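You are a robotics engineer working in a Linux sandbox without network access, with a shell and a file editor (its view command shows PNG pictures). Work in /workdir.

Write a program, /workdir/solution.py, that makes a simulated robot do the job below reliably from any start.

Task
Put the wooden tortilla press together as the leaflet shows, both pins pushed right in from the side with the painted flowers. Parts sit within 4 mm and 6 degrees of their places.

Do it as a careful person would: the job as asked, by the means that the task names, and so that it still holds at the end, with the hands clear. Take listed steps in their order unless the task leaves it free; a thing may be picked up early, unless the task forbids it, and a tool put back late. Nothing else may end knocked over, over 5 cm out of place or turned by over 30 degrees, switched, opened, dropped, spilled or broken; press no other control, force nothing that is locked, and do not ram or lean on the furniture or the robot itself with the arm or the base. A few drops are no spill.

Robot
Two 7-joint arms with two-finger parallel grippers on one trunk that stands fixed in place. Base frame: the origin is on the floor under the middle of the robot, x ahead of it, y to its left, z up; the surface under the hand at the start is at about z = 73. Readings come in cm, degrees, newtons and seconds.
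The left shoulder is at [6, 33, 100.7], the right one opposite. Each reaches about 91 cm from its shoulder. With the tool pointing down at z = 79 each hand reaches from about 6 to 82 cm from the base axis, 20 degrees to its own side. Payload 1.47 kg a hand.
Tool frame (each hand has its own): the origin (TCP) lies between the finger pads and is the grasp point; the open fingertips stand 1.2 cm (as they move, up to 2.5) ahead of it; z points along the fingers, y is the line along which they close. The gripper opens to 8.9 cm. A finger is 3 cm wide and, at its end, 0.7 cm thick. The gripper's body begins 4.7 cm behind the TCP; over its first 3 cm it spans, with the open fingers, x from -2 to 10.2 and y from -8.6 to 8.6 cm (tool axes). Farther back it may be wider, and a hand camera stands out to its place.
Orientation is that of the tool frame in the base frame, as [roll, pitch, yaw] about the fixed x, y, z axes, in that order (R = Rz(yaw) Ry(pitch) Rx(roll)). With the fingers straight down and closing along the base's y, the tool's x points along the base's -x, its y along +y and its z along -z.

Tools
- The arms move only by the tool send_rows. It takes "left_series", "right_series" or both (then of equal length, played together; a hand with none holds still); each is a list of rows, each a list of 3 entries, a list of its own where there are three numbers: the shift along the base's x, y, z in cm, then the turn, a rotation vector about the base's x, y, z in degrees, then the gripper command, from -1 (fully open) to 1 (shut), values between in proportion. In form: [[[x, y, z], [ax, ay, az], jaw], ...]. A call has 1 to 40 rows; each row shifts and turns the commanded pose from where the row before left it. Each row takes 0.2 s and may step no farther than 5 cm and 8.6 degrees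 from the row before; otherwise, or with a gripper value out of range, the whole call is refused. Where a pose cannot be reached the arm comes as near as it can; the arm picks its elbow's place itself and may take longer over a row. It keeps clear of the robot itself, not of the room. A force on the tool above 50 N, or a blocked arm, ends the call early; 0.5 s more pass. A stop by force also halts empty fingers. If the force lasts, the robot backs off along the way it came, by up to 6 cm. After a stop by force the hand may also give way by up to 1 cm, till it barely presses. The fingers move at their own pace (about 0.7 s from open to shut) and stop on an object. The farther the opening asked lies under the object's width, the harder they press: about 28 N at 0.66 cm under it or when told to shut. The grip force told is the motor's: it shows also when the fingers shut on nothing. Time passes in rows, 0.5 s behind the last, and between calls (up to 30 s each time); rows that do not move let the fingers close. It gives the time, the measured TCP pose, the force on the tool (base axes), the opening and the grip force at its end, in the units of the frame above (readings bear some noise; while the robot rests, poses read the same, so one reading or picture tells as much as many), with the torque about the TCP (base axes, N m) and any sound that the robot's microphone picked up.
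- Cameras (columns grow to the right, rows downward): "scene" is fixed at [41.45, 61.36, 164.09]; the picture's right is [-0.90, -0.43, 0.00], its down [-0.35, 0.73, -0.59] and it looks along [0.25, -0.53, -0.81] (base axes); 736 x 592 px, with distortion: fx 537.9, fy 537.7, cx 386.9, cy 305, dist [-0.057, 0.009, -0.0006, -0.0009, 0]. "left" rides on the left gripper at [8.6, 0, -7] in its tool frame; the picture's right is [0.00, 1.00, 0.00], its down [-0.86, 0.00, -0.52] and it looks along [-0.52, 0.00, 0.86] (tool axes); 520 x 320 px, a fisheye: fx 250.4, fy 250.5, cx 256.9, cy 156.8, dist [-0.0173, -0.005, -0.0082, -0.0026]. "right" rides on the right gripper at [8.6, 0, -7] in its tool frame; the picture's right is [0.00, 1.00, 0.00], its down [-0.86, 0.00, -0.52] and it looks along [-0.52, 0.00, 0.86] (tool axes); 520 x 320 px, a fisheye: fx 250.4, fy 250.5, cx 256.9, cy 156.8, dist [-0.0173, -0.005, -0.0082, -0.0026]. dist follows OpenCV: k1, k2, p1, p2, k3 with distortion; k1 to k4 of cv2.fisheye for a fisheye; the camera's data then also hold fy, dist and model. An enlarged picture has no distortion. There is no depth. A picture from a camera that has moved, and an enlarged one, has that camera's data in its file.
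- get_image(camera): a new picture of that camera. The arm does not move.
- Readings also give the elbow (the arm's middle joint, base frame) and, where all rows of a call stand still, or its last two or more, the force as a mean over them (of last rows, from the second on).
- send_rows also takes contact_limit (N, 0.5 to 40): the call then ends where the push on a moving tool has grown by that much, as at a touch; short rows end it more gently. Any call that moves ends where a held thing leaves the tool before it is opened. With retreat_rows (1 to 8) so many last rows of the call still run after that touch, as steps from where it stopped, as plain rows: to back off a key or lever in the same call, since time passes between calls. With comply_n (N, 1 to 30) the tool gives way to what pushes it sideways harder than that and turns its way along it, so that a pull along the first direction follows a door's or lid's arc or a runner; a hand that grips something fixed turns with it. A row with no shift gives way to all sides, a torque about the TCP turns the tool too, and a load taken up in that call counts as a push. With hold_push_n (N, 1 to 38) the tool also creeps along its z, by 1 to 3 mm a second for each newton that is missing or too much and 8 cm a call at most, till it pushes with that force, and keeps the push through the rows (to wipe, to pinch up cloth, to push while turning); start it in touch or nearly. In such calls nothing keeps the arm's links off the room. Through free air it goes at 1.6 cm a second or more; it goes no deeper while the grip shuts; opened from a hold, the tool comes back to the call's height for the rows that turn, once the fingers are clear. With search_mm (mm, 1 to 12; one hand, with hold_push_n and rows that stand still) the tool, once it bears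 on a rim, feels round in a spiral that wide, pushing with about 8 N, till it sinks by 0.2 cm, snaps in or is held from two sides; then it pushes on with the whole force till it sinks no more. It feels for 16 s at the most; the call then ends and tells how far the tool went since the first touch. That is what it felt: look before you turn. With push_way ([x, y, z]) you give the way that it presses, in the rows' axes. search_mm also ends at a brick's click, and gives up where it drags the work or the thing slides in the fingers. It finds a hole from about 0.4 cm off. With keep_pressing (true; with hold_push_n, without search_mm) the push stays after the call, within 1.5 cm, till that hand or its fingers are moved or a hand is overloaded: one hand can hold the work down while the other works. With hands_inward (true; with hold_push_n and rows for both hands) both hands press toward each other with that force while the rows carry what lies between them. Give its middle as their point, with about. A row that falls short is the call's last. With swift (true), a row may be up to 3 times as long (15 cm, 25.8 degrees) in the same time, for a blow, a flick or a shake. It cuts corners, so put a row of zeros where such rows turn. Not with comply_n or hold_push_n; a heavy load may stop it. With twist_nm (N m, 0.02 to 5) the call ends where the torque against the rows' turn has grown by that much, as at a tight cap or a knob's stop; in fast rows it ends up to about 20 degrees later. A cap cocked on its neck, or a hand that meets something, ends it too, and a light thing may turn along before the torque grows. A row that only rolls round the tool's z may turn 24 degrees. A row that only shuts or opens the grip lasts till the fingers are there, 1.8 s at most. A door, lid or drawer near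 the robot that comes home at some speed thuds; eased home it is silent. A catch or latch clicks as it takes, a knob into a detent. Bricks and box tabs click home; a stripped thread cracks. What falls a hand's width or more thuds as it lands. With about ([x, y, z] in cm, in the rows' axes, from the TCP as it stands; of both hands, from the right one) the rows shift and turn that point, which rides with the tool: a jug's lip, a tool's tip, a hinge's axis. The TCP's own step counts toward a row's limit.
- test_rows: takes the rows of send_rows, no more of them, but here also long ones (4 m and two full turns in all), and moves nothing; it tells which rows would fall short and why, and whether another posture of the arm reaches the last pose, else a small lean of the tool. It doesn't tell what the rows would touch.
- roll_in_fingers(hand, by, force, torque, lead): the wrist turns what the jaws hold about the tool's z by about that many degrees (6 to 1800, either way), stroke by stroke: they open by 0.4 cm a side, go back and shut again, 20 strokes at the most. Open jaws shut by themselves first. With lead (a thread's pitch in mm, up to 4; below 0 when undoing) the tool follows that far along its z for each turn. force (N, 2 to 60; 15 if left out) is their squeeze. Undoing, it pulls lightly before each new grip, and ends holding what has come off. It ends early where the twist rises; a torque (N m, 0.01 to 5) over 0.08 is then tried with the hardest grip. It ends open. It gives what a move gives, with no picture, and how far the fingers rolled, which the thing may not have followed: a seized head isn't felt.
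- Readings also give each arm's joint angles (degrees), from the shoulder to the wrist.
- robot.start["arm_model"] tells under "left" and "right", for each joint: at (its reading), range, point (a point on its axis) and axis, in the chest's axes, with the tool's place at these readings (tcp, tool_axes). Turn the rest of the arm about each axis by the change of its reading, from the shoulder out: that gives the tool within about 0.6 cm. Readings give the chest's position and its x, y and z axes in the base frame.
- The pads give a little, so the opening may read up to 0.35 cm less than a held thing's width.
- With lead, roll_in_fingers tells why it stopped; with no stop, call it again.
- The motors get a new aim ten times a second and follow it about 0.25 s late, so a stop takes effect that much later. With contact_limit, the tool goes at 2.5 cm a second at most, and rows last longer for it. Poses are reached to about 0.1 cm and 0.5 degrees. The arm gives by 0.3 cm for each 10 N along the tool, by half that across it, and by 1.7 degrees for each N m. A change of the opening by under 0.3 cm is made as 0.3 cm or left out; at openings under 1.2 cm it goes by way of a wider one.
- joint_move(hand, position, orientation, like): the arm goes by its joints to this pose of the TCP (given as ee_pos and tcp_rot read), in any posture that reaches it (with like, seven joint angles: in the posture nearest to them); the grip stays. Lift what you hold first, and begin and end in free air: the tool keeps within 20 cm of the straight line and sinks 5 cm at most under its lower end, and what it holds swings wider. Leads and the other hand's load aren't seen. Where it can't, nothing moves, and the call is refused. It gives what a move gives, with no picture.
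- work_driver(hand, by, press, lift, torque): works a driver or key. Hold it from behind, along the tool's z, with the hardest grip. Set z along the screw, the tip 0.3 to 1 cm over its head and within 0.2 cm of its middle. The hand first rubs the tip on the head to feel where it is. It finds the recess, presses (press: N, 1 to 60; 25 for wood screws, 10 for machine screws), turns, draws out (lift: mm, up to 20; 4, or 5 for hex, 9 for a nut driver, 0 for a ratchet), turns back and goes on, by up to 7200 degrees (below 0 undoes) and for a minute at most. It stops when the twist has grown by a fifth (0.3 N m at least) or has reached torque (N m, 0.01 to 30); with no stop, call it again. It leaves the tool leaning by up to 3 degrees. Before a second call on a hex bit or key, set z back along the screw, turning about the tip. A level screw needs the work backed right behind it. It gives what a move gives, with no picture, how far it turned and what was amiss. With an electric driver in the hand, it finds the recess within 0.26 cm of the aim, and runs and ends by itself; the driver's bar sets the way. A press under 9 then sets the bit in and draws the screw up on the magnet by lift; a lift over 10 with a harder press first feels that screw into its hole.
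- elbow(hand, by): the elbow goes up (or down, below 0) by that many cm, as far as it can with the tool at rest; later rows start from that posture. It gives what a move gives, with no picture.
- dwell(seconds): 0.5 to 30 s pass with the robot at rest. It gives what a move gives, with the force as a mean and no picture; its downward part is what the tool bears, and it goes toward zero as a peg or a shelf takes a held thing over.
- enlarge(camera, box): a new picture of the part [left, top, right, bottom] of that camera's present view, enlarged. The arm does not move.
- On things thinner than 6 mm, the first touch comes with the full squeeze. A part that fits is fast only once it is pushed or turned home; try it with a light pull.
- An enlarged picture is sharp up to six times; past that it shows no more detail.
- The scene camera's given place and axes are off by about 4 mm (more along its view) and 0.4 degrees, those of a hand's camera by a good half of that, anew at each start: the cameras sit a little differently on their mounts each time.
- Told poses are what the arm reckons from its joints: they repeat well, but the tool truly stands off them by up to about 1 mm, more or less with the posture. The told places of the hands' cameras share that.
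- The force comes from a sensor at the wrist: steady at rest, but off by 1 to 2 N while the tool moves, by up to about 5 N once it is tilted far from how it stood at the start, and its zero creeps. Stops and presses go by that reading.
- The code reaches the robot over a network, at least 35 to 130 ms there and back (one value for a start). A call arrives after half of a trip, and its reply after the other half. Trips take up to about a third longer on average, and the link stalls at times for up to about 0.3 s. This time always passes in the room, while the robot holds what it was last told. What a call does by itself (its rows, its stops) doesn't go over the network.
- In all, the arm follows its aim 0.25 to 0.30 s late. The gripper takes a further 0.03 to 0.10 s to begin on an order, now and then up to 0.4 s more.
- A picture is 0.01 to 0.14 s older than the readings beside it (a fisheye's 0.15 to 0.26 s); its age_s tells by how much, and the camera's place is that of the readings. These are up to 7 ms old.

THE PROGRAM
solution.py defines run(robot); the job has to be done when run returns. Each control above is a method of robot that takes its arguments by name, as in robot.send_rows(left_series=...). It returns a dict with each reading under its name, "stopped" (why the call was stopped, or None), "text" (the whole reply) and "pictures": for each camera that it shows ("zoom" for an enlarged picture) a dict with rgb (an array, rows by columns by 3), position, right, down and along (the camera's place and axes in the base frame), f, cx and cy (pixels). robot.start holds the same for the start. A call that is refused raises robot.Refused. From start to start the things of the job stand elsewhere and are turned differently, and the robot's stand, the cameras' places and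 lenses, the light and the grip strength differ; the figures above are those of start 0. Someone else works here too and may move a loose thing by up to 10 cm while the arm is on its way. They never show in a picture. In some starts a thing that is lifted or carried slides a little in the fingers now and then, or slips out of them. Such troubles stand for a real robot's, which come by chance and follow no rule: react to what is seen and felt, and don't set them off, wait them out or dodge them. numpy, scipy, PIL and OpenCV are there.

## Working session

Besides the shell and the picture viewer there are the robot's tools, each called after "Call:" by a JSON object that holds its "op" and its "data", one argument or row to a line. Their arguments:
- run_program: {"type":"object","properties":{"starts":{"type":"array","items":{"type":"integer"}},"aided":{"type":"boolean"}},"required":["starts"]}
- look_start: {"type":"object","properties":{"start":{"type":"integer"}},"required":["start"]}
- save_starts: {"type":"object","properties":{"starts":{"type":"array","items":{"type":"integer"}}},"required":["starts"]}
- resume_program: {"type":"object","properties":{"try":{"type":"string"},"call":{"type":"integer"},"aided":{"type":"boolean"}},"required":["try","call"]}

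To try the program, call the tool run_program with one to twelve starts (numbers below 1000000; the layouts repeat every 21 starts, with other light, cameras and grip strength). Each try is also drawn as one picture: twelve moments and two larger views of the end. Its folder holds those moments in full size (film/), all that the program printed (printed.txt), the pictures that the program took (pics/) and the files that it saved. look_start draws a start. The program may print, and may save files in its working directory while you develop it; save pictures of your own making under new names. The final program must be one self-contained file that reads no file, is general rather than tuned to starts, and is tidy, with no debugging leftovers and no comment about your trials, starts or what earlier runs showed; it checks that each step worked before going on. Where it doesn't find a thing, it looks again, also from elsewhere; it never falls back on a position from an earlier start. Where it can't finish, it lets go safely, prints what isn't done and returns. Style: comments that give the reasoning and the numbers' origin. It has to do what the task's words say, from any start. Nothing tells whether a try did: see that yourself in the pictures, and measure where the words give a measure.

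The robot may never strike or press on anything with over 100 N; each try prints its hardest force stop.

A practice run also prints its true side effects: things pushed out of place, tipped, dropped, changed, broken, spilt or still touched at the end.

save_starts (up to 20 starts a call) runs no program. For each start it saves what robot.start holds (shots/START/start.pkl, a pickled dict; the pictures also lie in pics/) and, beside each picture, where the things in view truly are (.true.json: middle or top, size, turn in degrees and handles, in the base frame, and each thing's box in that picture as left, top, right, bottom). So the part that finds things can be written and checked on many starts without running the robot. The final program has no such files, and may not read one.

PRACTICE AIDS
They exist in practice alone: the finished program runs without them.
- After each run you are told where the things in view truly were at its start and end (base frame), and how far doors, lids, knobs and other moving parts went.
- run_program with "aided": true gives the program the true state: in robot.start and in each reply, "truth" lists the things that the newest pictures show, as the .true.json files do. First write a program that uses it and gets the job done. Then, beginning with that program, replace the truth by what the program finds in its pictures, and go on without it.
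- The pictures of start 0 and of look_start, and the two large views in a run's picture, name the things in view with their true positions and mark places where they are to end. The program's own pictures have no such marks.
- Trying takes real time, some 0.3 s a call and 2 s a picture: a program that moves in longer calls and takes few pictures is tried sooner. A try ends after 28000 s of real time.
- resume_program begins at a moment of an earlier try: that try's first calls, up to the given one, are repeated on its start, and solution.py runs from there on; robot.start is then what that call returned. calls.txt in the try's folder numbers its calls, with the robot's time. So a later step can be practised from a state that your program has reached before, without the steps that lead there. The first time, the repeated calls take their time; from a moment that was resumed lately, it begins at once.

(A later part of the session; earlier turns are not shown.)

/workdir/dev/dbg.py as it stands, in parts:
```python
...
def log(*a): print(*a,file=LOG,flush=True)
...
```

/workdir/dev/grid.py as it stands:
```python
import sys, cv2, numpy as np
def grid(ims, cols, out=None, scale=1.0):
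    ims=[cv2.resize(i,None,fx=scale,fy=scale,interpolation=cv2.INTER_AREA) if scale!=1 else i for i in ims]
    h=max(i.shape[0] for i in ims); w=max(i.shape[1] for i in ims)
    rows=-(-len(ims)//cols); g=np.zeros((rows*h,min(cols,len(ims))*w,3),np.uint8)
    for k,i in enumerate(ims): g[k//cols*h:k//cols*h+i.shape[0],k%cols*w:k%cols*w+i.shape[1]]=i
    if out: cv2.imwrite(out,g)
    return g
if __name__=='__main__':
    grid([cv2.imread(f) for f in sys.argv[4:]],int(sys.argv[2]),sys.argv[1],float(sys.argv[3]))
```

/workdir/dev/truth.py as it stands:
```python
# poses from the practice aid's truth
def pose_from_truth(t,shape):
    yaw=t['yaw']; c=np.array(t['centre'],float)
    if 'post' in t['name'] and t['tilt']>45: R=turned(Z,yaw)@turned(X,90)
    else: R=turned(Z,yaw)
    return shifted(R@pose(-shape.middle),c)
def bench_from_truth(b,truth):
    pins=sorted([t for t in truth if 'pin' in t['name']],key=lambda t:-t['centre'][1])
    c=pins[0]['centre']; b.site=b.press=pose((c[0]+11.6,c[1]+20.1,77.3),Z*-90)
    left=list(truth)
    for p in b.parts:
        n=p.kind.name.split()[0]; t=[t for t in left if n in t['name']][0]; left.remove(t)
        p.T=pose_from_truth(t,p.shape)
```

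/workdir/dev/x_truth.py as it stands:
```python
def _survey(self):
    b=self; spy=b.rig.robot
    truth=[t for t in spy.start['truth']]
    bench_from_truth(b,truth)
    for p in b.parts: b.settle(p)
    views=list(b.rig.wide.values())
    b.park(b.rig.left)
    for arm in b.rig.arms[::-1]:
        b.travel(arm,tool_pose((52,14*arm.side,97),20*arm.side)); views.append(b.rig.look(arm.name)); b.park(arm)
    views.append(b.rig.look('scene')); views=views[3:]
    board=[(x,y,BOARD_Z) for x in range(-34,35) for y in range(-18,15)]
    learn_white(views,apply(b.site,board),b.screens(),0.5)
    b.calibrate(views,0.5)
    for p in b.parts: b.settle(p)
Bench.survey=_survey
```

```bash
cd /workdir && ls runs/008_start3; cut -c1-330 runs/008_start3/log.txt
```

```text
calls.txt
d001_conf.jpg
d002_meas.jpg
d003_meas.jpg
d004_meas.jpg
d005_meas.jpg
d006_meas.jpg
film
film.png
log.txt
pics
printed.txt
solution.py
   #2 t4 send_rows l n18 {} at [ 27.05  46.96 102.98] F [-0.2  0.1  0. ] M [-0.01 -0.04  0.  ] w 8.88 J [ 16 -57 -32 142 -26  91 -92]  left joints allow a turn about the tool's z of: [150.0, -360.0]
   #3 t6 elbow l n0 {'hand': 'left', 'by': 25} at [ 27.06  46.93 103.  ] F [ 0.  -0.2  0.1] M [ 0.03 -0.01  0.01] w 8.88 J [ -25  -46   -6  144   -4   82 -118]  left hand out of reach, approached as far as the arm can: row 1
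   #5 t9 send_rows r n12 {} at [ 51.97 -13.99  96.99] F [ 0.3 -0.5 -0.1] M [ 0.08  0.04 -0.01] w 8.88 J [  66    7  -46  110    6   65 -142]  right joints allow a turn about the tool's z of: [350.0, -30.0]
   #8 t13 send_rows r n17 {} at [ 27.02 -47.   102.98] F [ 0.1  0.  -0.3] M [ 0.01  0.   -0.01] w 8.88 J [ 25 -62 -35 142 -31  95 -86]  right joints allow a turn about the tool's z of: [360.0, -150.0]
   #9 t15 elbow r n0 {'hand': 'right', 'by': 25} at [ 27.02 -46.92 103.01] F [ 0.3 -0.3 -0.4] M [ 0.05  0.04 -0.01] w 8.88 J [ -26  -46   -5  144   -4   82 -119]  right hand out of reach, approached as far as the arm can: row 1
   #11 t19 send_rows l n17 {} at [51.97 13.97 97.01] F [ 0.   0.1 -0.4] M [-0.01 -0.01  0.  ] w 8.88 J [   5    5   18  110   -2   64 -136]  left joints allow a turn about the tool's z of: [40.0, -310.0]
   #14 t23 send_rows l n17 {} at [ 27.    46.98 103.05] F [ 0.1  0.  -0.2] M [ 0.01  0.01 -0.01] w 8.88 J [ -24  -46   -6  144   -5   82 -118]  left joints allow a turn about the tool's z of: [150.0, -360.0]
== far short post: short post right cost 2.4 w3.0 from [ 65.28 -18.11  79.78] to [68.33 11.   80.68] final tilt 30
   #17 t30 send_rows r n22 {} at [ 65.27 -17.56  87.77] F [ 0.1 -0.1 -0.1] M [0.01 0.   0.  ] w 4.29 J [  3  44  33  76 -50  84 -53]  right joints allow a turn about the tool's z of: [240.0, -120.0]
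  confirm d001_conf.jpg [('sh', 0.95, 20), ('sh', 0.97, 30), ('pl', 0.87, 109), ('pi', 0.83, 7), ('ta', 0.92, 40), ('ta', 0.92, 26), ('le', 0.98, 51), ('pi', 0.99, 7)]
   #20 t31 send_rows r n2 {} at [ 65.07 -17.4   86.75] F [ 0.2 -0.1 -0.4] M [-0.01  0.01 -0.01] w 4.29 J [  3  44  33  78 -50  82 -52]  right joints allow a turn about the tool's z of: [240.0, -130.0]
   #21 t34 send_rows r n5 {'contact_limit': 6.0} at [ 65.12 -17.39  80.78] F [ 0.1 -0.2  0.1] M [0.05 0.   0.  ] w 4.29 J [  4  49  30  79 -52  77 -48]  right joints allow a turn about the tool's z of: [270.0, -130.0]
   #22 t36 send_rows r n1 {} at [ 65.12 -17.39  80.8 ] F [ 0.1 -0.3  0.1] M [ 0.06 -0.02  0.  ] w 3.0 J [  4  49  30  79 -52  77 -48]  right joints allow a turn about the tool's z of: [270.0, -130.0]
   #23 t37 send_rows r n4 {} at [ 65.16 -17.31  84.85] F [ 0.2 -0.2 -0.3] M [0.04 0.01 0.  ] w 3.0 J [  3  46  33  78 -52  81 -50]  right joints allow a turn about the tool's z of: [240.0, -130.0]
  meas d002_meas.jpg sup 0.61 seen 40 slip [ 0.23  0.08 -0.22  0.75 -3.12  0.26] spread [0.01 0.01 0.01 0.2  0.18 0.36]
   #28 t43 send_rows r n22 {} at [68.03 10.99 86.06] F [ 0.  -0.7  0.2] M [0.1  0.03 0.04] w 3.0 J [  15   60   44   63  -66   58 -112]  right joints allow a turn about the tool's z of: [330.0, -60.0]
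   #29 t44 elbow r n0 {'hand': 'right', 'by': 25} at [68.02 10.94 86.09] F [ 0.2 -0.4  0.2] M [0.07 0.06 0.02] w 3.0 J [  32   52   12   66  -36   46 -121]  right hand out of reach, approached as far as the arm can: row 1
  meas d003_meas.jpg sup 0.64 seen 36 slip [-0.08  0.03  0.84  0.78  7.34 -0.57] spread [0.03 0.01 0.03 0.31 0.37 0.35] 
       base 0.92 [-0.09  0.06 -0.02  0.06 -0.03  0.03] off [  0.08   0.63   3.61 -10.34  -0.53   0.7 ] scene [-0.    0.01  0.  ]
   #33 t46 send_rows r n3 {} at [67.   11.02 86.74] F [-0.5 -0.3  0.3] M [0.04 0.01 0.02] w 3.0 J [  37   46    4   78  -47   34 -106]  right joints allow a turn about the tool's z of: [330.0, -70.0]
   #34 t47 send_rows r n4 {} at [67.18 11.09 85.52] F [-0.1 -0.3  0.3] M [0.04 0.04 0.02] w 3.0 J [  37   47    3   78  -48   33 -105]  right joints allow a turn about the tool's z of: [330.0, -70.0]
  meas d004_meas.jpg sup 0.84 seen 39 slip [ 0.53 -0.02  0.97  0.34 -1.99 -0.61] spread [0.01 0.01 0.01 0.19 0.13 0.27] 
       base 0.86 [ 0.01 -0.02 -0.01  0.06 -0.02  0.06] off [-0.07 -0.14  2.86  9.48  0.37  0.29] scene [-0.05 -0.01 -0.01]
   #38 t49 send_rows r n3 {} at [67.68 10.97 87.28] F [ 0.4 -0.5  0.1] M [0.06 0.07 0.03] w 3.0 J [  32   50   11   67  -37   46 -119]  right joints allow a turn about the tool's z of: [330.0, -60.0]
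   #39 t51 send_rows r n4 {} at [67.61 11.05 85.98] F [ 0.  -0.6  0.5] M [0.09 0.05 0.05] w 3.0 J [  32   51   11   68  -37   44 -119]  right joints allow a turn about the tool's z of: [330.0, -60.0]
  meas d005_meas.jpg sup 0.93 seen 36 slip [ 0.57  0.    0.92  0.25 -2.46 -0.65] spread [0.01 0.01 0.01 0.17 0.13 0.25] 
       base 0.93 [ 0.01  0.01 -0.01  0.   -0.04 -0.01] off [-0.04 -0.1   3.23  0.5   0.14  0.27] scene [ 0.   -0.02 -0.  ]
   #43 t54 send_rows r n13 {'contact_limit': 12} at [67.67 11.06 85.08] F [ 0.  -0.5  0.5] M [0.03 0.07 0.03] w 3.0 J [  32   52   11   68  -38   43 -118] STOP right joints allow a turn about the tool's z of: [330.0, -60.0] | stopped in row 8 (right hand): the force on the tool changed by as much as was asked; the commanded pose
  meas d006_meas.jpg sup 0.93 seen 36 slip [ 0.52 -0.01  0.92  0.46 -1.89 -0.36] spread [0.01 0.01 0.01 0.17 0.13 0.24] 
       base 0.87 [-0.01 -0.    0.03 -0.   -0.05  0.03] off [-0.03  0.01  2.31 -0.13  0.09 -0.11] scene [ 0.   -0.02 -0.  ]
Traceback (most recent call last):
  File "solution.py", line 1536, in run
    try: _run(Spy(robot))
         ~~~~^^^^^^^^^^^^
  File "solution.py", line 1474, in run
    job.do(step)
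    ~~~~~~^^^^^^
  File "solution.py", line 1367, in do
    self.install(move) if move.step else self.put_down(move)
    ~~~~~~~~~~~~^^^^^^
  File "solution.py", line 1465, in install
    raise Trouble(f"the {step.text} stopped {left:.2f} short")
<run_path>.Trouble: the far short post stopped 2.31 short

cpu 2.585357749
```

```bash
cd /workdir && python3 dev/grid.py dev/g.png 1 1 runs/008_start3/d002_meas.jpg runs/008_start3/d003_meas.jpg runs/008_start3/d006_meas.jpg; tail -3 runs/008_start3/calls.txt | cut -c1-600
```

```text
44 53.6 s enlarge
45 53.7 s get_image
46 53.8 s enlarge
```

View /workdir/dev/g.png

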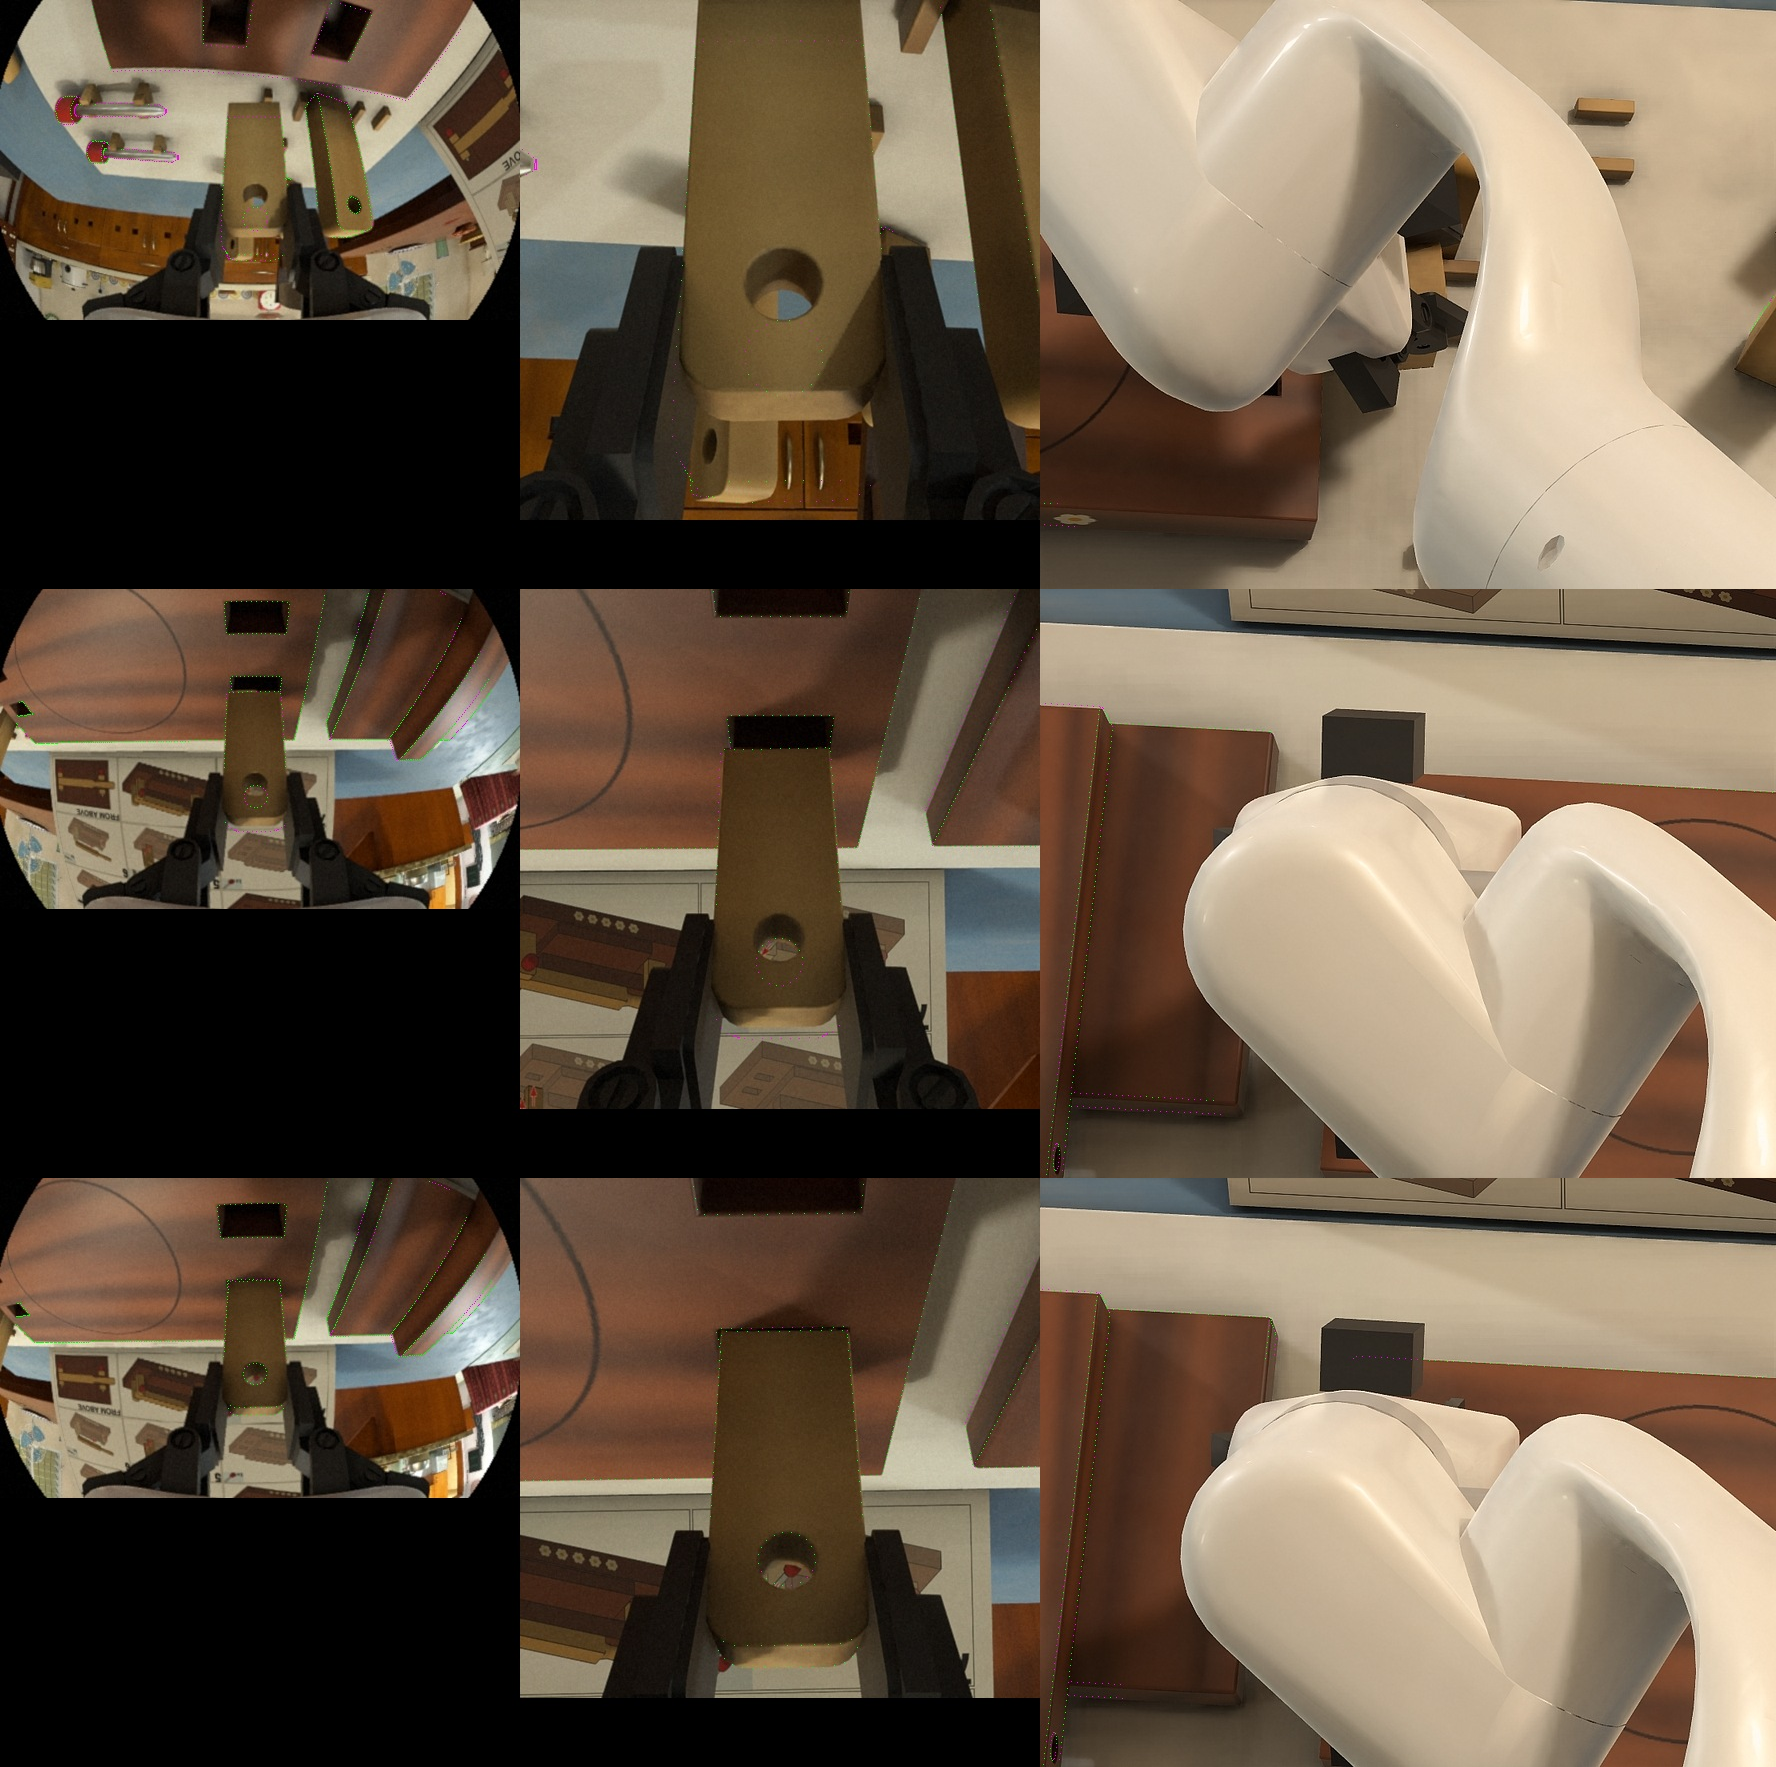

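```bash
cd /workdir && cat > solution.py <<'EOF'
import numpy as np
def run(robot):
    def show(r): print(r['time'],r['right_ee_pos'],r['right_tcp_rot'],r['right_ft_force'],r['right_moment'],r['stopped'])
    for k in range(16):
        r=robot.send_rows(right_series=[[[0,0,-0.25],[0,0,0],1],[[0,0,0],[0,0,0],1],[[0,0,0],[0,0,0],1]]); show(r)
        if r['right_ft_force'][2]>30: break
    print(r['text'])
EOF
```

```text
(no output)
```

Call:
{"op": "resume_program", "data": {
  "try": "008_start3",
  "call": 42,
  "aided": true
}}

```text
start 3: the program ran to its end; ended at 71 s after 16 calls; force stops 0; side effects: wood press hinge post1 is still touched; picture: runs/009_start3/film.png
truly, at the start (base frame, cm): short post middle [65.2, -18.0, 77.6], turned -172.0 degrees; short post middle [72.2, -35.3, 77.6], turned -37.0 degrees; tall post middle [65.7, -33.7, 79.0], turned -112.0 degrees; tall post middle [71.1, -19.7, 79.0], turned -14.0 degrees; wooden press plate middle [65.9, 26.3, 76.3], turned 0.0 degrees; wooden press lever middle [41.4, -1.9, 74.3], turned 99.0 degrees; press pin middle [54.1, -20.3, 75.6], turned -90.0 degrees; press pin middle [54.1, -27.3, 75.6], turned -90.0 degrees; wooden press base middle [65.7, -0.2, 75.6], turned -90.0 degrees; press board middle [63.7, -0.2, 74.3], turned -90.0 degrees
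truly, at the end (base frame, cm): short post middle [68.2, 11.1, 78.5], turned -90.0 degrees; short post middle [72.2, -35.3, 77.6], turned -37.0 degrees; tall post middle [65.7, -33.7, 79.0], turned -112.0 degrees; tall post middle [71.1, -19.7, 79.0], turned -14.0 degrees; wooden press plate middle [65.9, 26.3, 76.3], turned 0.0 degrees; wooden press lever middle [41.4, -1.9, 74.3], turned 99.0 degrees; press pin middle [54.1, -20.3, 75.6], turned -90.0 degrees; press pin middle [54.1, -27.3, 75.6], turned -90.0 degrees; wooden press base middle [65.7, -0.2, 75.6], turned -90.0 degrees; press board middle [63.7, -0.2, 74.3], turned -90.0 degrees; tortilla press leaflet middle [92.0, -0.2, 86.3], turned -90.0 degrees; coconut bar middle [39.0, 69.1, 73.9], turned -175.0 degrees; pink gift box right inner wall middle [42.0, 76.8, 73.1], turned to 0.0 degrees (shut 90.0, open 0.0)
truly, parts that move: pink gift box right inner wall turns from 90 (shut) to 0 (open) degrees: 0 at the start, 0 to 0 on the way, 0 at the end
52.3 [67.61, 11.06, 85.78] [179.1, 28.1, 179.4] [0.2, -0.5, 0.1] [0.08, 0.05, 0.04] None
53.5 [67.62, 11.07, 85.48] [179.1, 28.1, 179.4] [0.0, 0.0, 0.4] [0.01, 0.05, 0.01] None
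54.8 [67.63, 11.06, 85.26] [179.1, 28.1, 179.4] [0.2, -0.1, 0.0] [0.01, 0.04, 0.0] None
56.0 [67.62, 11.05, 84.99] [179.1, 28.1, 179.4] [-0.1, -0.4, 0.3] [0.03, 0.02, 0.01] None
57.2 [67.63, 11.05, 84.74] [179.1, 28.1, 179.4] [0.0, -0.4, 0.3] [0.05, 0.04, 0.02] None
58.5 [67.63, 11.06, 84.5] [179.1, 28.1, 179.4] [0.1, -0.5, 0.3] [0.07, 0.06, 0.03] None
59.7 [67.62, 11.07, 84.23] [179.1, 28.1, 179.4] [0.1, -0.2, 0.3] [0.03, 0.06, 0.01] None
60.9 [67.63, 11.05, 84.0] [179.1, 28.1, 179.4] [0.2, -0.4, 0.4] [0.05, 0.06, 0.03] None
62.1 [67.65, 11.06, 83.76] [179.1, 28.1, 179.4] [0.0, -0.3, 0.3] [0.03, 0.04, 0.01] None
63.4 [67.64, 11.06, 83.5] [179.1, 28.1, 179.4] [-0.2, -0.2, 0.0] [0.02, -0.01, 0.0] None
64.6 [67.64, 11.04, 83.27] [179.1, 28.1, 179.4] [0.0, -0.4, 0.4] [0.03, 0.04, 0.03] None
65.8 [67.64, 11.07, 82.95] [179.1, 28.1, 179.4] [0.5, -0.4, 0.4] [0.06, 0.1, 0.04] None
67.0 [67.62, 11.05, 82.82] [179.1, 28.1, 179.4] [-0.2, -0.5, 1.8] [0.03, 0.03, 0.03] None
68.3 [67.62, 11.07, 82.82] [179.2, 28.2, 179.4] [-1.0, -1.3, 4.8] [-0.07, 0.1, 0.03] None
69.5 [67.63, 11.08, 82.81] [179.3, 28.2, 179.5] [-2.3, -2.4, 8.2] [-0.19, 0.16, 0.03] None
70.7 [67.64, 11.09, 82.81] [179.4, 28.2, 179.5] [-3.4, -3.3, 10.8] [-0.24, 0.22, 0.05] None
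time: 70.7
left_ee_pos: [26.97, 46.93, 103.05]
left_tcp_rot: [179.9, 0.1, -89.9]
left_ft_force: [0.0, 0.2, -0.4]
left_mean force: [-0.08, 0.13, -0.2]
left_moment: [-0.01, -0.01, 0.0]
left_gripper_width: 8.88
left_grip_force: 0.0
left_joint angles: [-24.2, -46.2, -6.4, 143.9, -4.8, 82.2, -117.9]
left_elbow: [-10.21, 26.31, 124.7]
right_ee_pos: [67.64, 11.09, 82.81]
right_tcp_rot: [179.4, 28.2, 179.5]
right_ft_force: [-3.4, -3.3, 10.8]
right_mean force: [-3.44, -3.3, 10.69]
right_moment: [-0.24, 0.22, 0.05]
right_gripper_width: 3.0
right_grip_force: 27.4
right_joint angles: [32.6, 53.6, 10.1, 68.1, -38.6, 41.3, -117.0]
right_elbow: [27.89, -17.81, 113.9]
right joints allow a turn about the tool's z of: [330.0, -60.0]
chest position: [-0.03, -0.02, 100.7]
chest axes: [[1.0, 0.0, 0.0003], [0.0, 1.0, 0.0001], [-0.0003, -0.0001, 1.0]]
```

```bash
cd /workdir && cat > solution.py <<'EOF'
import numpy as np
def run(robot):
    home=np.array([67.62,11.06,85.98]); st=[robot.start]
    f=open('log.txt','w')
    def go(p,n=2,rest=2,**k):
        d=(p-np.array(st[0]['right_ee_pos']))/n
        st[0]=robot.send_rows(right_series=[[d.tolist(),[0,0,0],1]]*n+[[[0,0,0],[0,0,0],1]]*rest,**k); return st[0]
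    for off in [(.05,0),(.1,0),(.15,0),(.25,0),(-.05,0),(-.1,0),(-.15,0),(-.25,0),(0,.05),(0,.1),(0,.2),(0,-.05),(0,-.1),(0,-.2)]:
        p=home+[*off,0]
        go(p+[0,0,1.2]); r=go(p); o=f"{off} at {np.round(r['right_ee_pos']-home,2)}:"
        for k in range(4):
            r=st[0]=robot.send_rows(right_series=[[[0,0,-0.25],[0,0,0],1]]*2+[[[0,0,0],[0,0,0],1]]*2)
            o+=f" {np.round(r['right_ee_pos']-home,2)} F{r['right_ft_force']}" if k else ''
        print(o,file=f,flush=True)
        go(np.array(r['right_ee_pos'])*[1,1,0]+[0,0,86])
EOF
```

```text
(no output)
```

Call:
{"op": "resume_program", "data": {
  "try": "008_start3",
  "call": 42
}}

```text
start 3: the program ran to its end; ended at 191 s after 98 calls; force stops 0; side effects: wood press hinge post1 is still touched; picture: runs/010_start3/film.png
truly, at the start (base frame, cm): short post middle [65.2, -18.0, 77.6], turned -172.0 degrees; short post middle [72.2, -35.3, 77.6], turned -37.0 degrees; tall post middle [65.7, -33.7, 79.0], turned -112.0 degrees; tall post middle [71.1, -19.7, 79.0], turned -14.0 degrees; wooden press plate middle [65.9, 26.3, 76.3], turned 0.0 degrees; wooden press lever middle [41.4, -1.9, 74.3], turned 99.0 degrees; press pin middle [54.1, -20.3, 75.6], turned -90.0 degrees; press pin middle [54.1, -27.3, 75.6], turned -90.0 degrees; wooden press base middle [65.7, -0.2, 75.6], turned -90.0 degrees; press board middle [63.7, -0.2, 74.3], turned -90.0 degrees
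truly, at the end (base frame, cm): short post middle [67.7, 10.9, 81.1], turned -90.0 degrees; short post middle [72.2, -35.3, 77.6], turned -37.0 degrees; tall post middle [65.7, -33.7, 79.0], turned -112.0 degrees; tall post middle [71.1, -19.7, 79.0], turned -14.0 degrees; wooden press plate middle [65.9, 26.3, 76.3], turned 0.0 degrees; wooden press lever middle [41.4, -1.9, 74.3], turned 99.0 degrees; press pin middle [54.1, -20.3, 75.6], turned -90.0 degrees; press pin middle [54.1, -27.3, 75.6], turned -90.0 degrees; wooden press base middle [65.7, -0.2, 75.6], turned -90.0 degrees; press board middle [63.7, -0.2, 74.3], turned -90.0 degrees; tortilla press leaflet middle [92.0, -0.2, 86.3], turned -90.0 degrees; coconut bar middle [39.0, 69.1, 73.9], turned -175.0 degrees; pink gift box right inner wall middle [42.0, 76.8, 73.1], turned to 0.0 degrees (shut 90.0, open 0.0)
truly, parts that move: pink gift box right inner wall turns from 90 (shut) to 0 (open) degrees: 0 at the start, 0 to 0 on the way, 0 at the end
```

```bash
cd /workdir && cat runs/010_start3/log.txt
```

```text
(0.05, 0) at [ 0.   -0.02  0.03]: [ 0.02  0.   -1.  ] F[0.1, -0.1, 0.3] [ 0.02 -0.01 -1.46] F[-0.2, -0.4, 0.6] [ 0.01 -0.04 -1.99] F[-0.3, -0.3, 0.8]
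(0.1, 0) at [0.1  0.06 0.04]: [ 0.08  0.02 -0.82] F[-0.5, -1.1, 3.3] [ 0.08  0.02 -0.82] F[-2.7, -2.5, 8.5] [ 0.12  0.03 -0.83] F[-4.7, -4.7, 13.5]
(0.15, 0) at [ 0.14 -0.07 -0.01]: [ 0.15 -0.05 -1.02] F[-0.3, -0.2, 0.2] [ 0.13 -0.03 -1.53] F[0.0, -0.5, 0.6] [ 0.13 -0.03 -2.01] F[0.0, -0.2, 0.6]
(0.25, 0) at [ 0.25 -0.06  0.02]: [ 0.22 -0.03 -0.79] F[-0.9, -0.9, 3.3] [ 0.18  0.01 -0.84] F[-4.0, -2.4, 8.2] [ 0.37 -0.01 -0.86] F[-4.2, -4.7, 12.9]
(-0.05, 0) at [ 0.03 -0.06  0.07]: [ 0.04 -0.05 -0.74] F[0.1, -0.6, 3.6] [ 0.03 -0.03 -0.74] F[-0.7, -1.6, 8.6] [ 0.22  0.03 -0.8 ] F[-0.6, -1.9, 13.1]
(-0.1, 0) at [-0.16  0.03 -0.06]: [-0.09  0.06 -0.79] F[-0.7, -0.6, 4.6] [-0.08  0.08 -0.8 ] F[-0.8, -1.2, 8.3] [ 0.07  0.09 -0.82] F[-1.0, -2.0, 13.0]
(-0.15, 0) at [-0.14  0.   -0.05]: [-0.1   0.02 -0.81] F[-0.1, -0.6, 3.5] [-0.07  0.05 -0.82] F[-1.7, -1.8, 9.0] [ 0.04  0.08 -0.82] F[-0.7, -2.7, 13.2]
(-0.25, 0) at [-0.22 -0.02  0.04]: [-0.18  0.01 -0.83] F[0.3, -0.3, 2.6] [-0.17  0.04 -0.84] F[-1.4, -1.4, 8.0] [-0.1   0.02 -0.86] F[-1.5, -1.4, 13.0]
(0, 0.05) at [-0.03  0.09  0.01]: [-0.01  0.11 -0.86] F[0.3, -0.2, 2.9] [ 0.    0.12 -0.86] F[-1.4, -1.9, 8.9] [ 0.14  0.09 -0.91] F[-2.1, -3.2, 13.3]
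(0, 0.1) at [0.   0.07 0.01]: [ 0.03  0.08 -0.9 ] F[0.1, -0.4, 2.9] [ 0.05  0.11 -0.9 ] F[-1.3, -1.6, 8.7] [ 0.12  0.08 -0.93] F[-1.8, -3.1, 13.1]
(0, 0.2) at [0.02 0.26 0.06]: [ 0.02  0.27 -0.82] F[0.5, -0.7, 3.4] [ 0.04  0.28 -0.82] F[-1.4, -2.1, 8.4] [ 0.18  0.28 -0.86] F[-1.5, -3.2, 12.7]
(0, -0.05) at [-0.02 -0.07  0.02]: [-0.01 -0.05 -0.89] F[0.3, -0.3, 2.2] [ 0.02 -0.03 -0.9 ] F[-0.7, -1.1, 6.9] [ 0.13  0.04 -0.93] F[-0.8, -2.2, 11.8]
(0, -0.1) at [ 0.01 -0.09 -0.02]: [ 0.03 -0.09 -0.9 ] F[0.8, -0.1, 0.9] [ 0.09 -0.05 -0.96] F[-0.2, -0.9, 6.4] [ 0.12 -0.02 -0.98] F[-0.8, -2.1, 11.5]
(0, -0.2) at [-0.01 -0.2   0.  ]: [ 0.02 -0.16 -0.92] F[0.4, -0.1, 0.8] [ 0.07 -0.16 -0.94] F[0.2, -0.5, 5.9] [ 0.11 -0.13 -0.96] F[-1.2, -1.4, 11.1]
```

```bash
cd /workdir && cat > solution.py <<'EOF'
import numpy as np
def run(robot):
    home=np.array([67.68,11.03,85.98]); st=[robot.start]
    f=open('log.txt','w')
    def txt(r): return ' | '.join(l for l in r['text'].split('\n') if not l.startswith(('left','right','time','chest')))
    Zr=[[0,0,0],[0,0,0],1]
    def send(ds,rest=0,**k):
        st[0]=robot.send_rows(right_series=[[list(map(float,d)),[0,0,0],1] for d in ds]+[Zr]*rest,**k); return st[0]
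    def pos(): return np.array(st[0]['right_ee_pos'])
    def go(p): return send([(p-pos())/2]*2,2)
    for off in [(0,.1),(0,.15),(0,.2),(0,.3),(0,.45),(0,-.1),(0,-.2),(0,-.3),(.15,0),(.25,0),(.45,0),(-.15,0),(-.25,0),(-.45,0),(0,0)]:
        p=home+[*off,0]
        go(p+[0,0,1.2]); r=go(p); o=f"{off} at {np.round(pos()-home,2)}:"
        for k in range(12):
            r=send([[0,0,-0.1 if k else -0.5]],2)
            if r['right_ft_force'][2]>1.5: break
        print(o,k,np.round(pos()-home,2),r['right_mean force'],file=f,flush=True)
        send([[0,0,(0.5+0.1*k)/2]]*2,1)
    go(home+[0,.2,0]); r=send([[0,0,-.1]]*15,contact_limit=3); print(np.round(pos()-home,2),r['right_ft_force'],txt(r),file=f,flush=True)
EOF
```

```text
(no output)
```

Call:
{"op": "resume_program", "data": {
  "try": "008_start3",
  "call": 42
}}

```text
start 3: the program ran to its end; ended at 203 s after 117 calls; force stops 0; side effects: wood press hinge post1 is still touched; picture: runs/011_start3/film.png
truly, at the start (base frame, cm): short post middle [65.2, -18.0, 77.6], turned -172.0 degrees; short post middle [72.2, -35.3, 77.6], turned -37.0 degrees; tall post middle [65.7, -33.7, 79.0], turned -112.0 degrees; tall post middle [71.1, -19.7, 79.0], turned -14.0 degrees; wooden press plate middle [65.9, 26.3, 76.3], turned 0.0 degrees; wooden press lever middle [41.4, -1.9, 74.3], turned 99.0 degrees; press pin middle [54.1, -20.3, 75.6], turned -90.0 degrees; press pin middle [54.1, -27.3, 75.6], turned -90.0 degrees; wooden press base middle [65.7, -0.2, 75.6], turned -90.0 degrees; press board middle [63.7, -0.2, 74.3], turned -90.0 degrees
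truly, at the end (base frame, cm): short post middle [68.2, 11.3, 81.0], turned -90.0 degrees; short post middle [72.2, -35.3, 77.6], turned -37.0 degrees; tall post middle [65.7, -33.7, 79.0], turned -112.0 degrees; tall post middle [71.1, -19.7, 79.0], turned -14.0 degrees; wooden press plate middle [65.9, 26.3, 76.3], turned 0.0 degrees; wooden press lever middle [41.4, -1.9, 74.3], turned 99.0 degrees; press pin middle [54.1, -20.3, 75.6], turned -90.0 degrees; press pin middle [54.1, -27.3, 75.6], turned -90.0 degrees; wooden press base middle [65.7, -0.2, 75.6], turned -90.0 degrees; press board middle [63.7, -0.2, 74.3], turned -90.0 degrees; tortilla press leaflet middle [92.0, -0.2, 86.3], turned -90.0 degrees; coconut bar middle [39.0, 69.1, 73.9], turned -175.0 degrees; pink gift box right inner wall middle [42.0, 76.8, 73.1], turned to 0.0 degrees (shut 90.0, open 0.0)
truly, parts that move: pink gift box right inner wall turns from 90 (shut) to 0 (open) degrees: 0 at the start, 0 to 0 on the way, 0 at the end
```

```bash
cd /workdir && cat runs/011_start3/log.txt
```

```text
(0, 0.1) at [0.05 0.07 0.01]: 4 [-0.02  0.04 -0.82] [0.21, -0.73, 1.47]
(0, 0.15) at [ 0.04  0.11 -0.04]: 4 [ 0.07  0.11 -0.77] [-0.18, -1.14, 2.54]
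(0, 0.2) at [-0.01  0.22  0.01]: 3 [ 0.01  0.23 -0.65] [-0.04, -0.47, 2.55]
(0, 0.3) at [ 0.06  0.34 -0.03]: 2 [ 0.06  0.35 -0.68] [0.03, -0.37, 1.57]
(0, 0.45) at [0.04 0.52 0.07]: 3 [ 0.04  0.41 -0.67] [0.11, -0.34, 1.62]
(0, -0.1) at [ 0.03 -0.12 -0.06]: 4 [ 0.06 -0.08 -0.81] [-0.32, -0.17, 2.71]
(0, -0.2) at [ 0.07 -0.14  0.04]: 4 [ 0.03 -0.1  -0.82] [0.02, -0.09, 1.62]
(0, -0.3) at [-0.04 -0.33  0.01]: 2 [-0.04 -0.28 -0.65] [0.08, -0.11, 1.94]
(0.15, 0) at [0.2  0.04 0.05]: 3 [ 0.16 -0.03 -0.74] [-0.44, -0.03, 2.46]
(0.25, 0) at [0.24 0.   0.03]: 3 [ 0.23  0.04 -0.64] [0.08, -0.25, 2.48]
(0.45, 0) at [0.51 0.   0.06]: 3 [ 0.39  0.01 -0.66] [-0.23, -0.57, 2.73]
(-0.15, 0) at [-0.19  0.02  0.02]: 4 [-0.14  0.   -0.82] [0.57, -0.15, 1.73]
(-0.25, 0) at [-0.21 -0.01  0.  ]: 4 [-0.15  0.03 -0.76] [0.81, -0.06, 2.07]
(-0.45, 0) at [-0.43 -0.01 -0.01]: 1 [-0.41  0.   -0.51] [0.34, 0.05, 2.06]
(0, 0) at [ 0.1  -0.04  0.  ]: 11 [ 0.01 -0.02 -1.65] [0.07, -0.23, 0.62]
[-0.02  0.2  -0.52] [0.4, 0.0, 1.1] stopped in row 10 (right hand): the force on the tool changed by as much as was asked; the commanded pose now lies on the row's line, as far along as the tool got
```

```bash
cd /workdir && cat > solution.py <<'EOF'
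import numpy as np
def run(robot):
    home=np.array([67.68,11.02,85.98]); st=[robot.start]
    f=open('log.txt','w')
    def txt(r): return ' | '.join(l for l in r['text'].split('\n') if not l.startswith(('left','right','time','chest')))[:260]
    Zr=[[0,0,0],[0,0,0],1]
    def send(ds,rest=0,**k):
        st[0]=robot.send_rows(right_series=[[list(map(float,d)),[0,0,0],1] for d in ds]+[Zr]*rest,**k); return st[0]
    def pos(): return np.array(st[0]['right_ee_pos'])
    def go(p): return send([(p-pos())/2]*2,2)
    for mode in 'CBA':
      for off in [(0,.12),(0,-.12),(.17,0),(-.17,0),(.15,.15),(-.15,-.15)]:
        p=home+[*off,0]
        go(p+[0,0,1.2]); r=go(p); o=f"{mode} {off} at {np.round(pos()-home,2)}:"; t0=r['time']
        if mode=='C':
            a=np.arange(33)*2*np.pi/8; rad=0.13*np.minimum(np.minimum(np.arange(33)/4,1),np.arange(33)[::-1]/4)
            P=np.c_[rad*np.cos(a),rad*np.sin(a),-0.55-np.arange(33)*0.025]
            r=send(np.diff(np.vstack([[0,0,0],P]),axis=0),2,contact_limit=9)
        if mode=='B': r=send([[0,0,-.1]]*14,2,comply_n=1)
        if mode=='A':
            send([[0,0,-.6]],1); r=send([],3,hold_push_n=5,search_mm=2,push_way=[0,0,-1])
        print(o,np.round(pos()-home,2),r['right_ft_force'],round(r['time']-t0,1),txt(r),file=f,flush=True)
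        for k in range(2): go(pos()*[1,1,0]+[0,0,86])
EOF
```

```text
(no output)
```

Call:
{"op": "resume_program", "data": {
  "try": "008_start3",
  "call": 42
}}

```text
start 3: the program ran to its end; ended at 286 s after 96 calls; force stops 0; side effects: wood press hinge post1 is still touched; picture: runs/012_start3/film.png
truly, at the start (base frame, cm): short post middle [65.2, -18.0, 77.6], turned -172.0 degrees; short post middle [72.2, -35.3, 77.6], turned -37.0 degrees; tall post middle [65.7, -33.7, 79.0], turned -112.0 degrees; tall post middle [71.1, -19.7, 79.0], turned -14.0 degrees; wooden press plate middle [65.9, 26.3, 76.3], turned 0.0 degrees; wooden press lever middle [41.4, -1.9, 74.3], turned 99.0 degrees; press pin middle [54.1, -20.3, 75.6], turned -90.0 degrees; press pin middle [54.1, -27.3, 75.6], turned -90.0 degrees; wooden press base middle [65.7, -0.2, 75.6], turned -90.0 degrees; press board middle [63.7, -0.2, 74.3], turned -90.0 degrees
truly, at the end (base frame, cm): short post middle [67.7, 11.0, 81.5], turned -89.0 degrees; short post middle [72.2, -35.3, 77.6], turned -37.0 degrees; tall post middle [65.7, -33.7, 79.0], turned -112.0 degrees; tall post middle [71.1, -19.7, 79.0], turned -14.0 degrees; wooden press plate middle [65.9, 26.3, 76.3], turned 0.0 degrees; wooden press lever middle [41.4, -1.9, 74.3], turned 99.0 degrees; press pin middle [54.1, -20.3, 75.6], turned -90.0 degrees; press pin middle [54.1, -27.3, 75.6], turned -90.0 degrees; wooden press base middle [65.4, -0.4, 75.6], turned -89.0 degrees; press board middle [63.7, -0.2, 74.3], turned -90.0 degrees; tortilla press leaflet middle [92.0, -0.2, 86.3], turned -90.0 degrees; coconut bar middle [39.0, 69.1, 73.9], turned -175.0 degrees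; pink gift box right inner wall middle [42.0, 76.8, 73.1], turned to 0.0 degrees (shut 90.0, open 0.0)
truly, parts that move: pink gift box right inner wall turns from 90 (shut) to 0 (open) degrees: 0 at the start, 0 to 0 on the way, 0 at the end
```

```bash
cd /workdir && cat runs/012_start3/log.txt
```

```text
C (0, 0.12) at [0.05 0.08 0.01]: [ 0.01  0.04 -1.31] [-0.7, -0.8, 0.3] 7.6 
C (0, -0.12) at [-0.01 -0.14 -0.04]: [-0.01 -0.08 -1.33] [-0.3, 2.0, 1.1] 7.7 
C (0.17, 0) at [0.17 0.1  0.02]: [ 0.13 -0.04 -1.34] [-2.1, -0.3, 1.1] 7.6 
C (-0.17, 0) at [-0.14  0.04  0.04]: [-0.15 -0.01 -1.31] [1.0, -0.4, 0.4] 7.8 
C (0.15, 0.15) at [0.18 0.11 0.01]: [ 0.08  0.1  -0.97] [0.2, -0.1, 0.5] 6.0 stopped in row 27 (right hand): the force on the tool changed by as much as was asked; the commanded pose now lies on the row's line, as far along as the tool got
C (-0.15, -0.15) at [-0.16 -0.21  0.04]: [-0.17 -0.08 -1.32] [1.0, 1.8, 1.3] 7.7 
B (0, 0.12) at [ 0.02  0.17 -0.06]: [-0.18 -0.02 -1.1 ] [0.9, -0.4, 0.3] 3.8 
B (0, -0.12) at [ 0.02 -0.08 -0.03]: [-0.1  -0.04 -1.37] [0.2, 0.3, 0.5] 3.9 
B (0.17, 0) at [0.16 0.06 0.02]: [ 0.18  0.11 -0.51] [0.6, 0.5, 4.8] 3.8 
B (-0.17, 0) at [-0.15  0.09 -0.07]: [-0.1   0.02 -1.39] [0.3, -0.4, 0.5] 3.9 
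B (0.15, 0.15) at [ 0.11  0.17 -0.02]: [ 0.09  0.13 -0.26] [1.8, 1.0, 5.2] 3.8 
B (-0.15, -0.15) at [-0.15 -0.19 -0.03]: [-0.18 -0.03 -1.42] [0.0, -0.1, 0.8] 3.8 
A (0, 0.12) at [ 0.02  0.12 -0.06]: [-0.03  0.04 -2.74] [-0.3, -0.2, 1.4] 7.4 the right tool went since the first touch: [-0.06, -0.12, -2.41] | stopped in row 3 (right hand): it sank and bears again, or is held from two sides; the commanded pose is now the measured one
A (0, -0.12) at [-0.03 -0.12  0.03]: [-0.03  0.   -2.75] [0.2, 0.6, 1.6] 4.6 the right tool went since the first touch: [0.02, 0.07, -2.27] | stopped in row 3 (right hand): it sank and bears again, or is held from two sides; the commanded pose is now the measured one
A (0.17, 0) at [0.17 0.01 0.  ]: [-0.12 -0.08 -2.76] [0.1, -0.1, 1.7] 6.7 the right tool went since the first touch: [-0.32, -0.14, -2.45] | stopped in row 3 (right hand): it sank and bears again, or is held from two sides; the commanded pose is now the measured one
A (-0.17, 0) at [-0.14  0.01  0.04]: [-0.41 -0.15 -2.8 ] [0.6, 1.0, 5.9] 20.1 the right tool went since the first touch: [-0.25, -0.14, -0.01]
A (0.15, 0.15) at [0.15 0.16 0.01]: [ 0.26  0.1  -0.32] [-0.5, 1.2, 5.3] 17.8 the right tool went since the first touch: [0.07, -0.11, 0.0]
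A (-0.15, -0.15) at [-0.2  -0.13  0.05]: [-0.47 -0.02 -2.82] [0.3, -1.0, 1.4] 7.5 the right tool went since the first touch: [-0.29, 0.09, -2.51] | stopped in row 3 (right hand): it sank and bears again, or is held from two sides; the commanded pose is now the measured one
```

```bash
cd /workdir
python3 - <<'EOF'
import json,glob
for f in sorted(glob.glob('/workdir/runs/008_start3/pics/*.json'))[-6:]:
    if 'true' in f: continue
    d=json.load(open(f)); print(f.split('/')[-1],{k:v for k,v in d.items() if k not in('position','right','down','along')})
EOF
ls runs/008_start3/pics | tail -8
```

```text
047_zoom.json {'f': 3443.4, 'cx': 731.2, 'cy': 602.1, 'age_s': 0.122}
048_right.json {'f': 250.4, 'cx': 256.9, 'cy': 156.8, 'fy': 250.5, 'dist': [-0.0173, -0.005, -0.0082, -0.0026], 'model': 'fisheye', 'age_s': 0.214}
049_zoom.json {'f': 574.3, 'cx': 272.6, 'cy': 300.2, 'age_s': 0.214}
051_zoom.json {'f': 3443.4, 'cx': 731.2, 'cy': 602.1, 'age_s': 0.119}
052_right.json {'f': 250.4, 'cx': 256.9, 'cy': 156.8, 'fy': 250.5, 'dist': [-0.0173, -0.005, -0.0082, -0.0026], 'model': 'fisheye', 'age_s': 0.212}
053_zoom.json {'f': 606.6, 'cx': 271.6, 'cy': 286.6, 'age_s': 0.211}
049_zoom.json
049_zoom.png
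051_zoom.json
051_zoom.png
052_right.json
052_right.png
053_zoom.json
053_zoom.png
```

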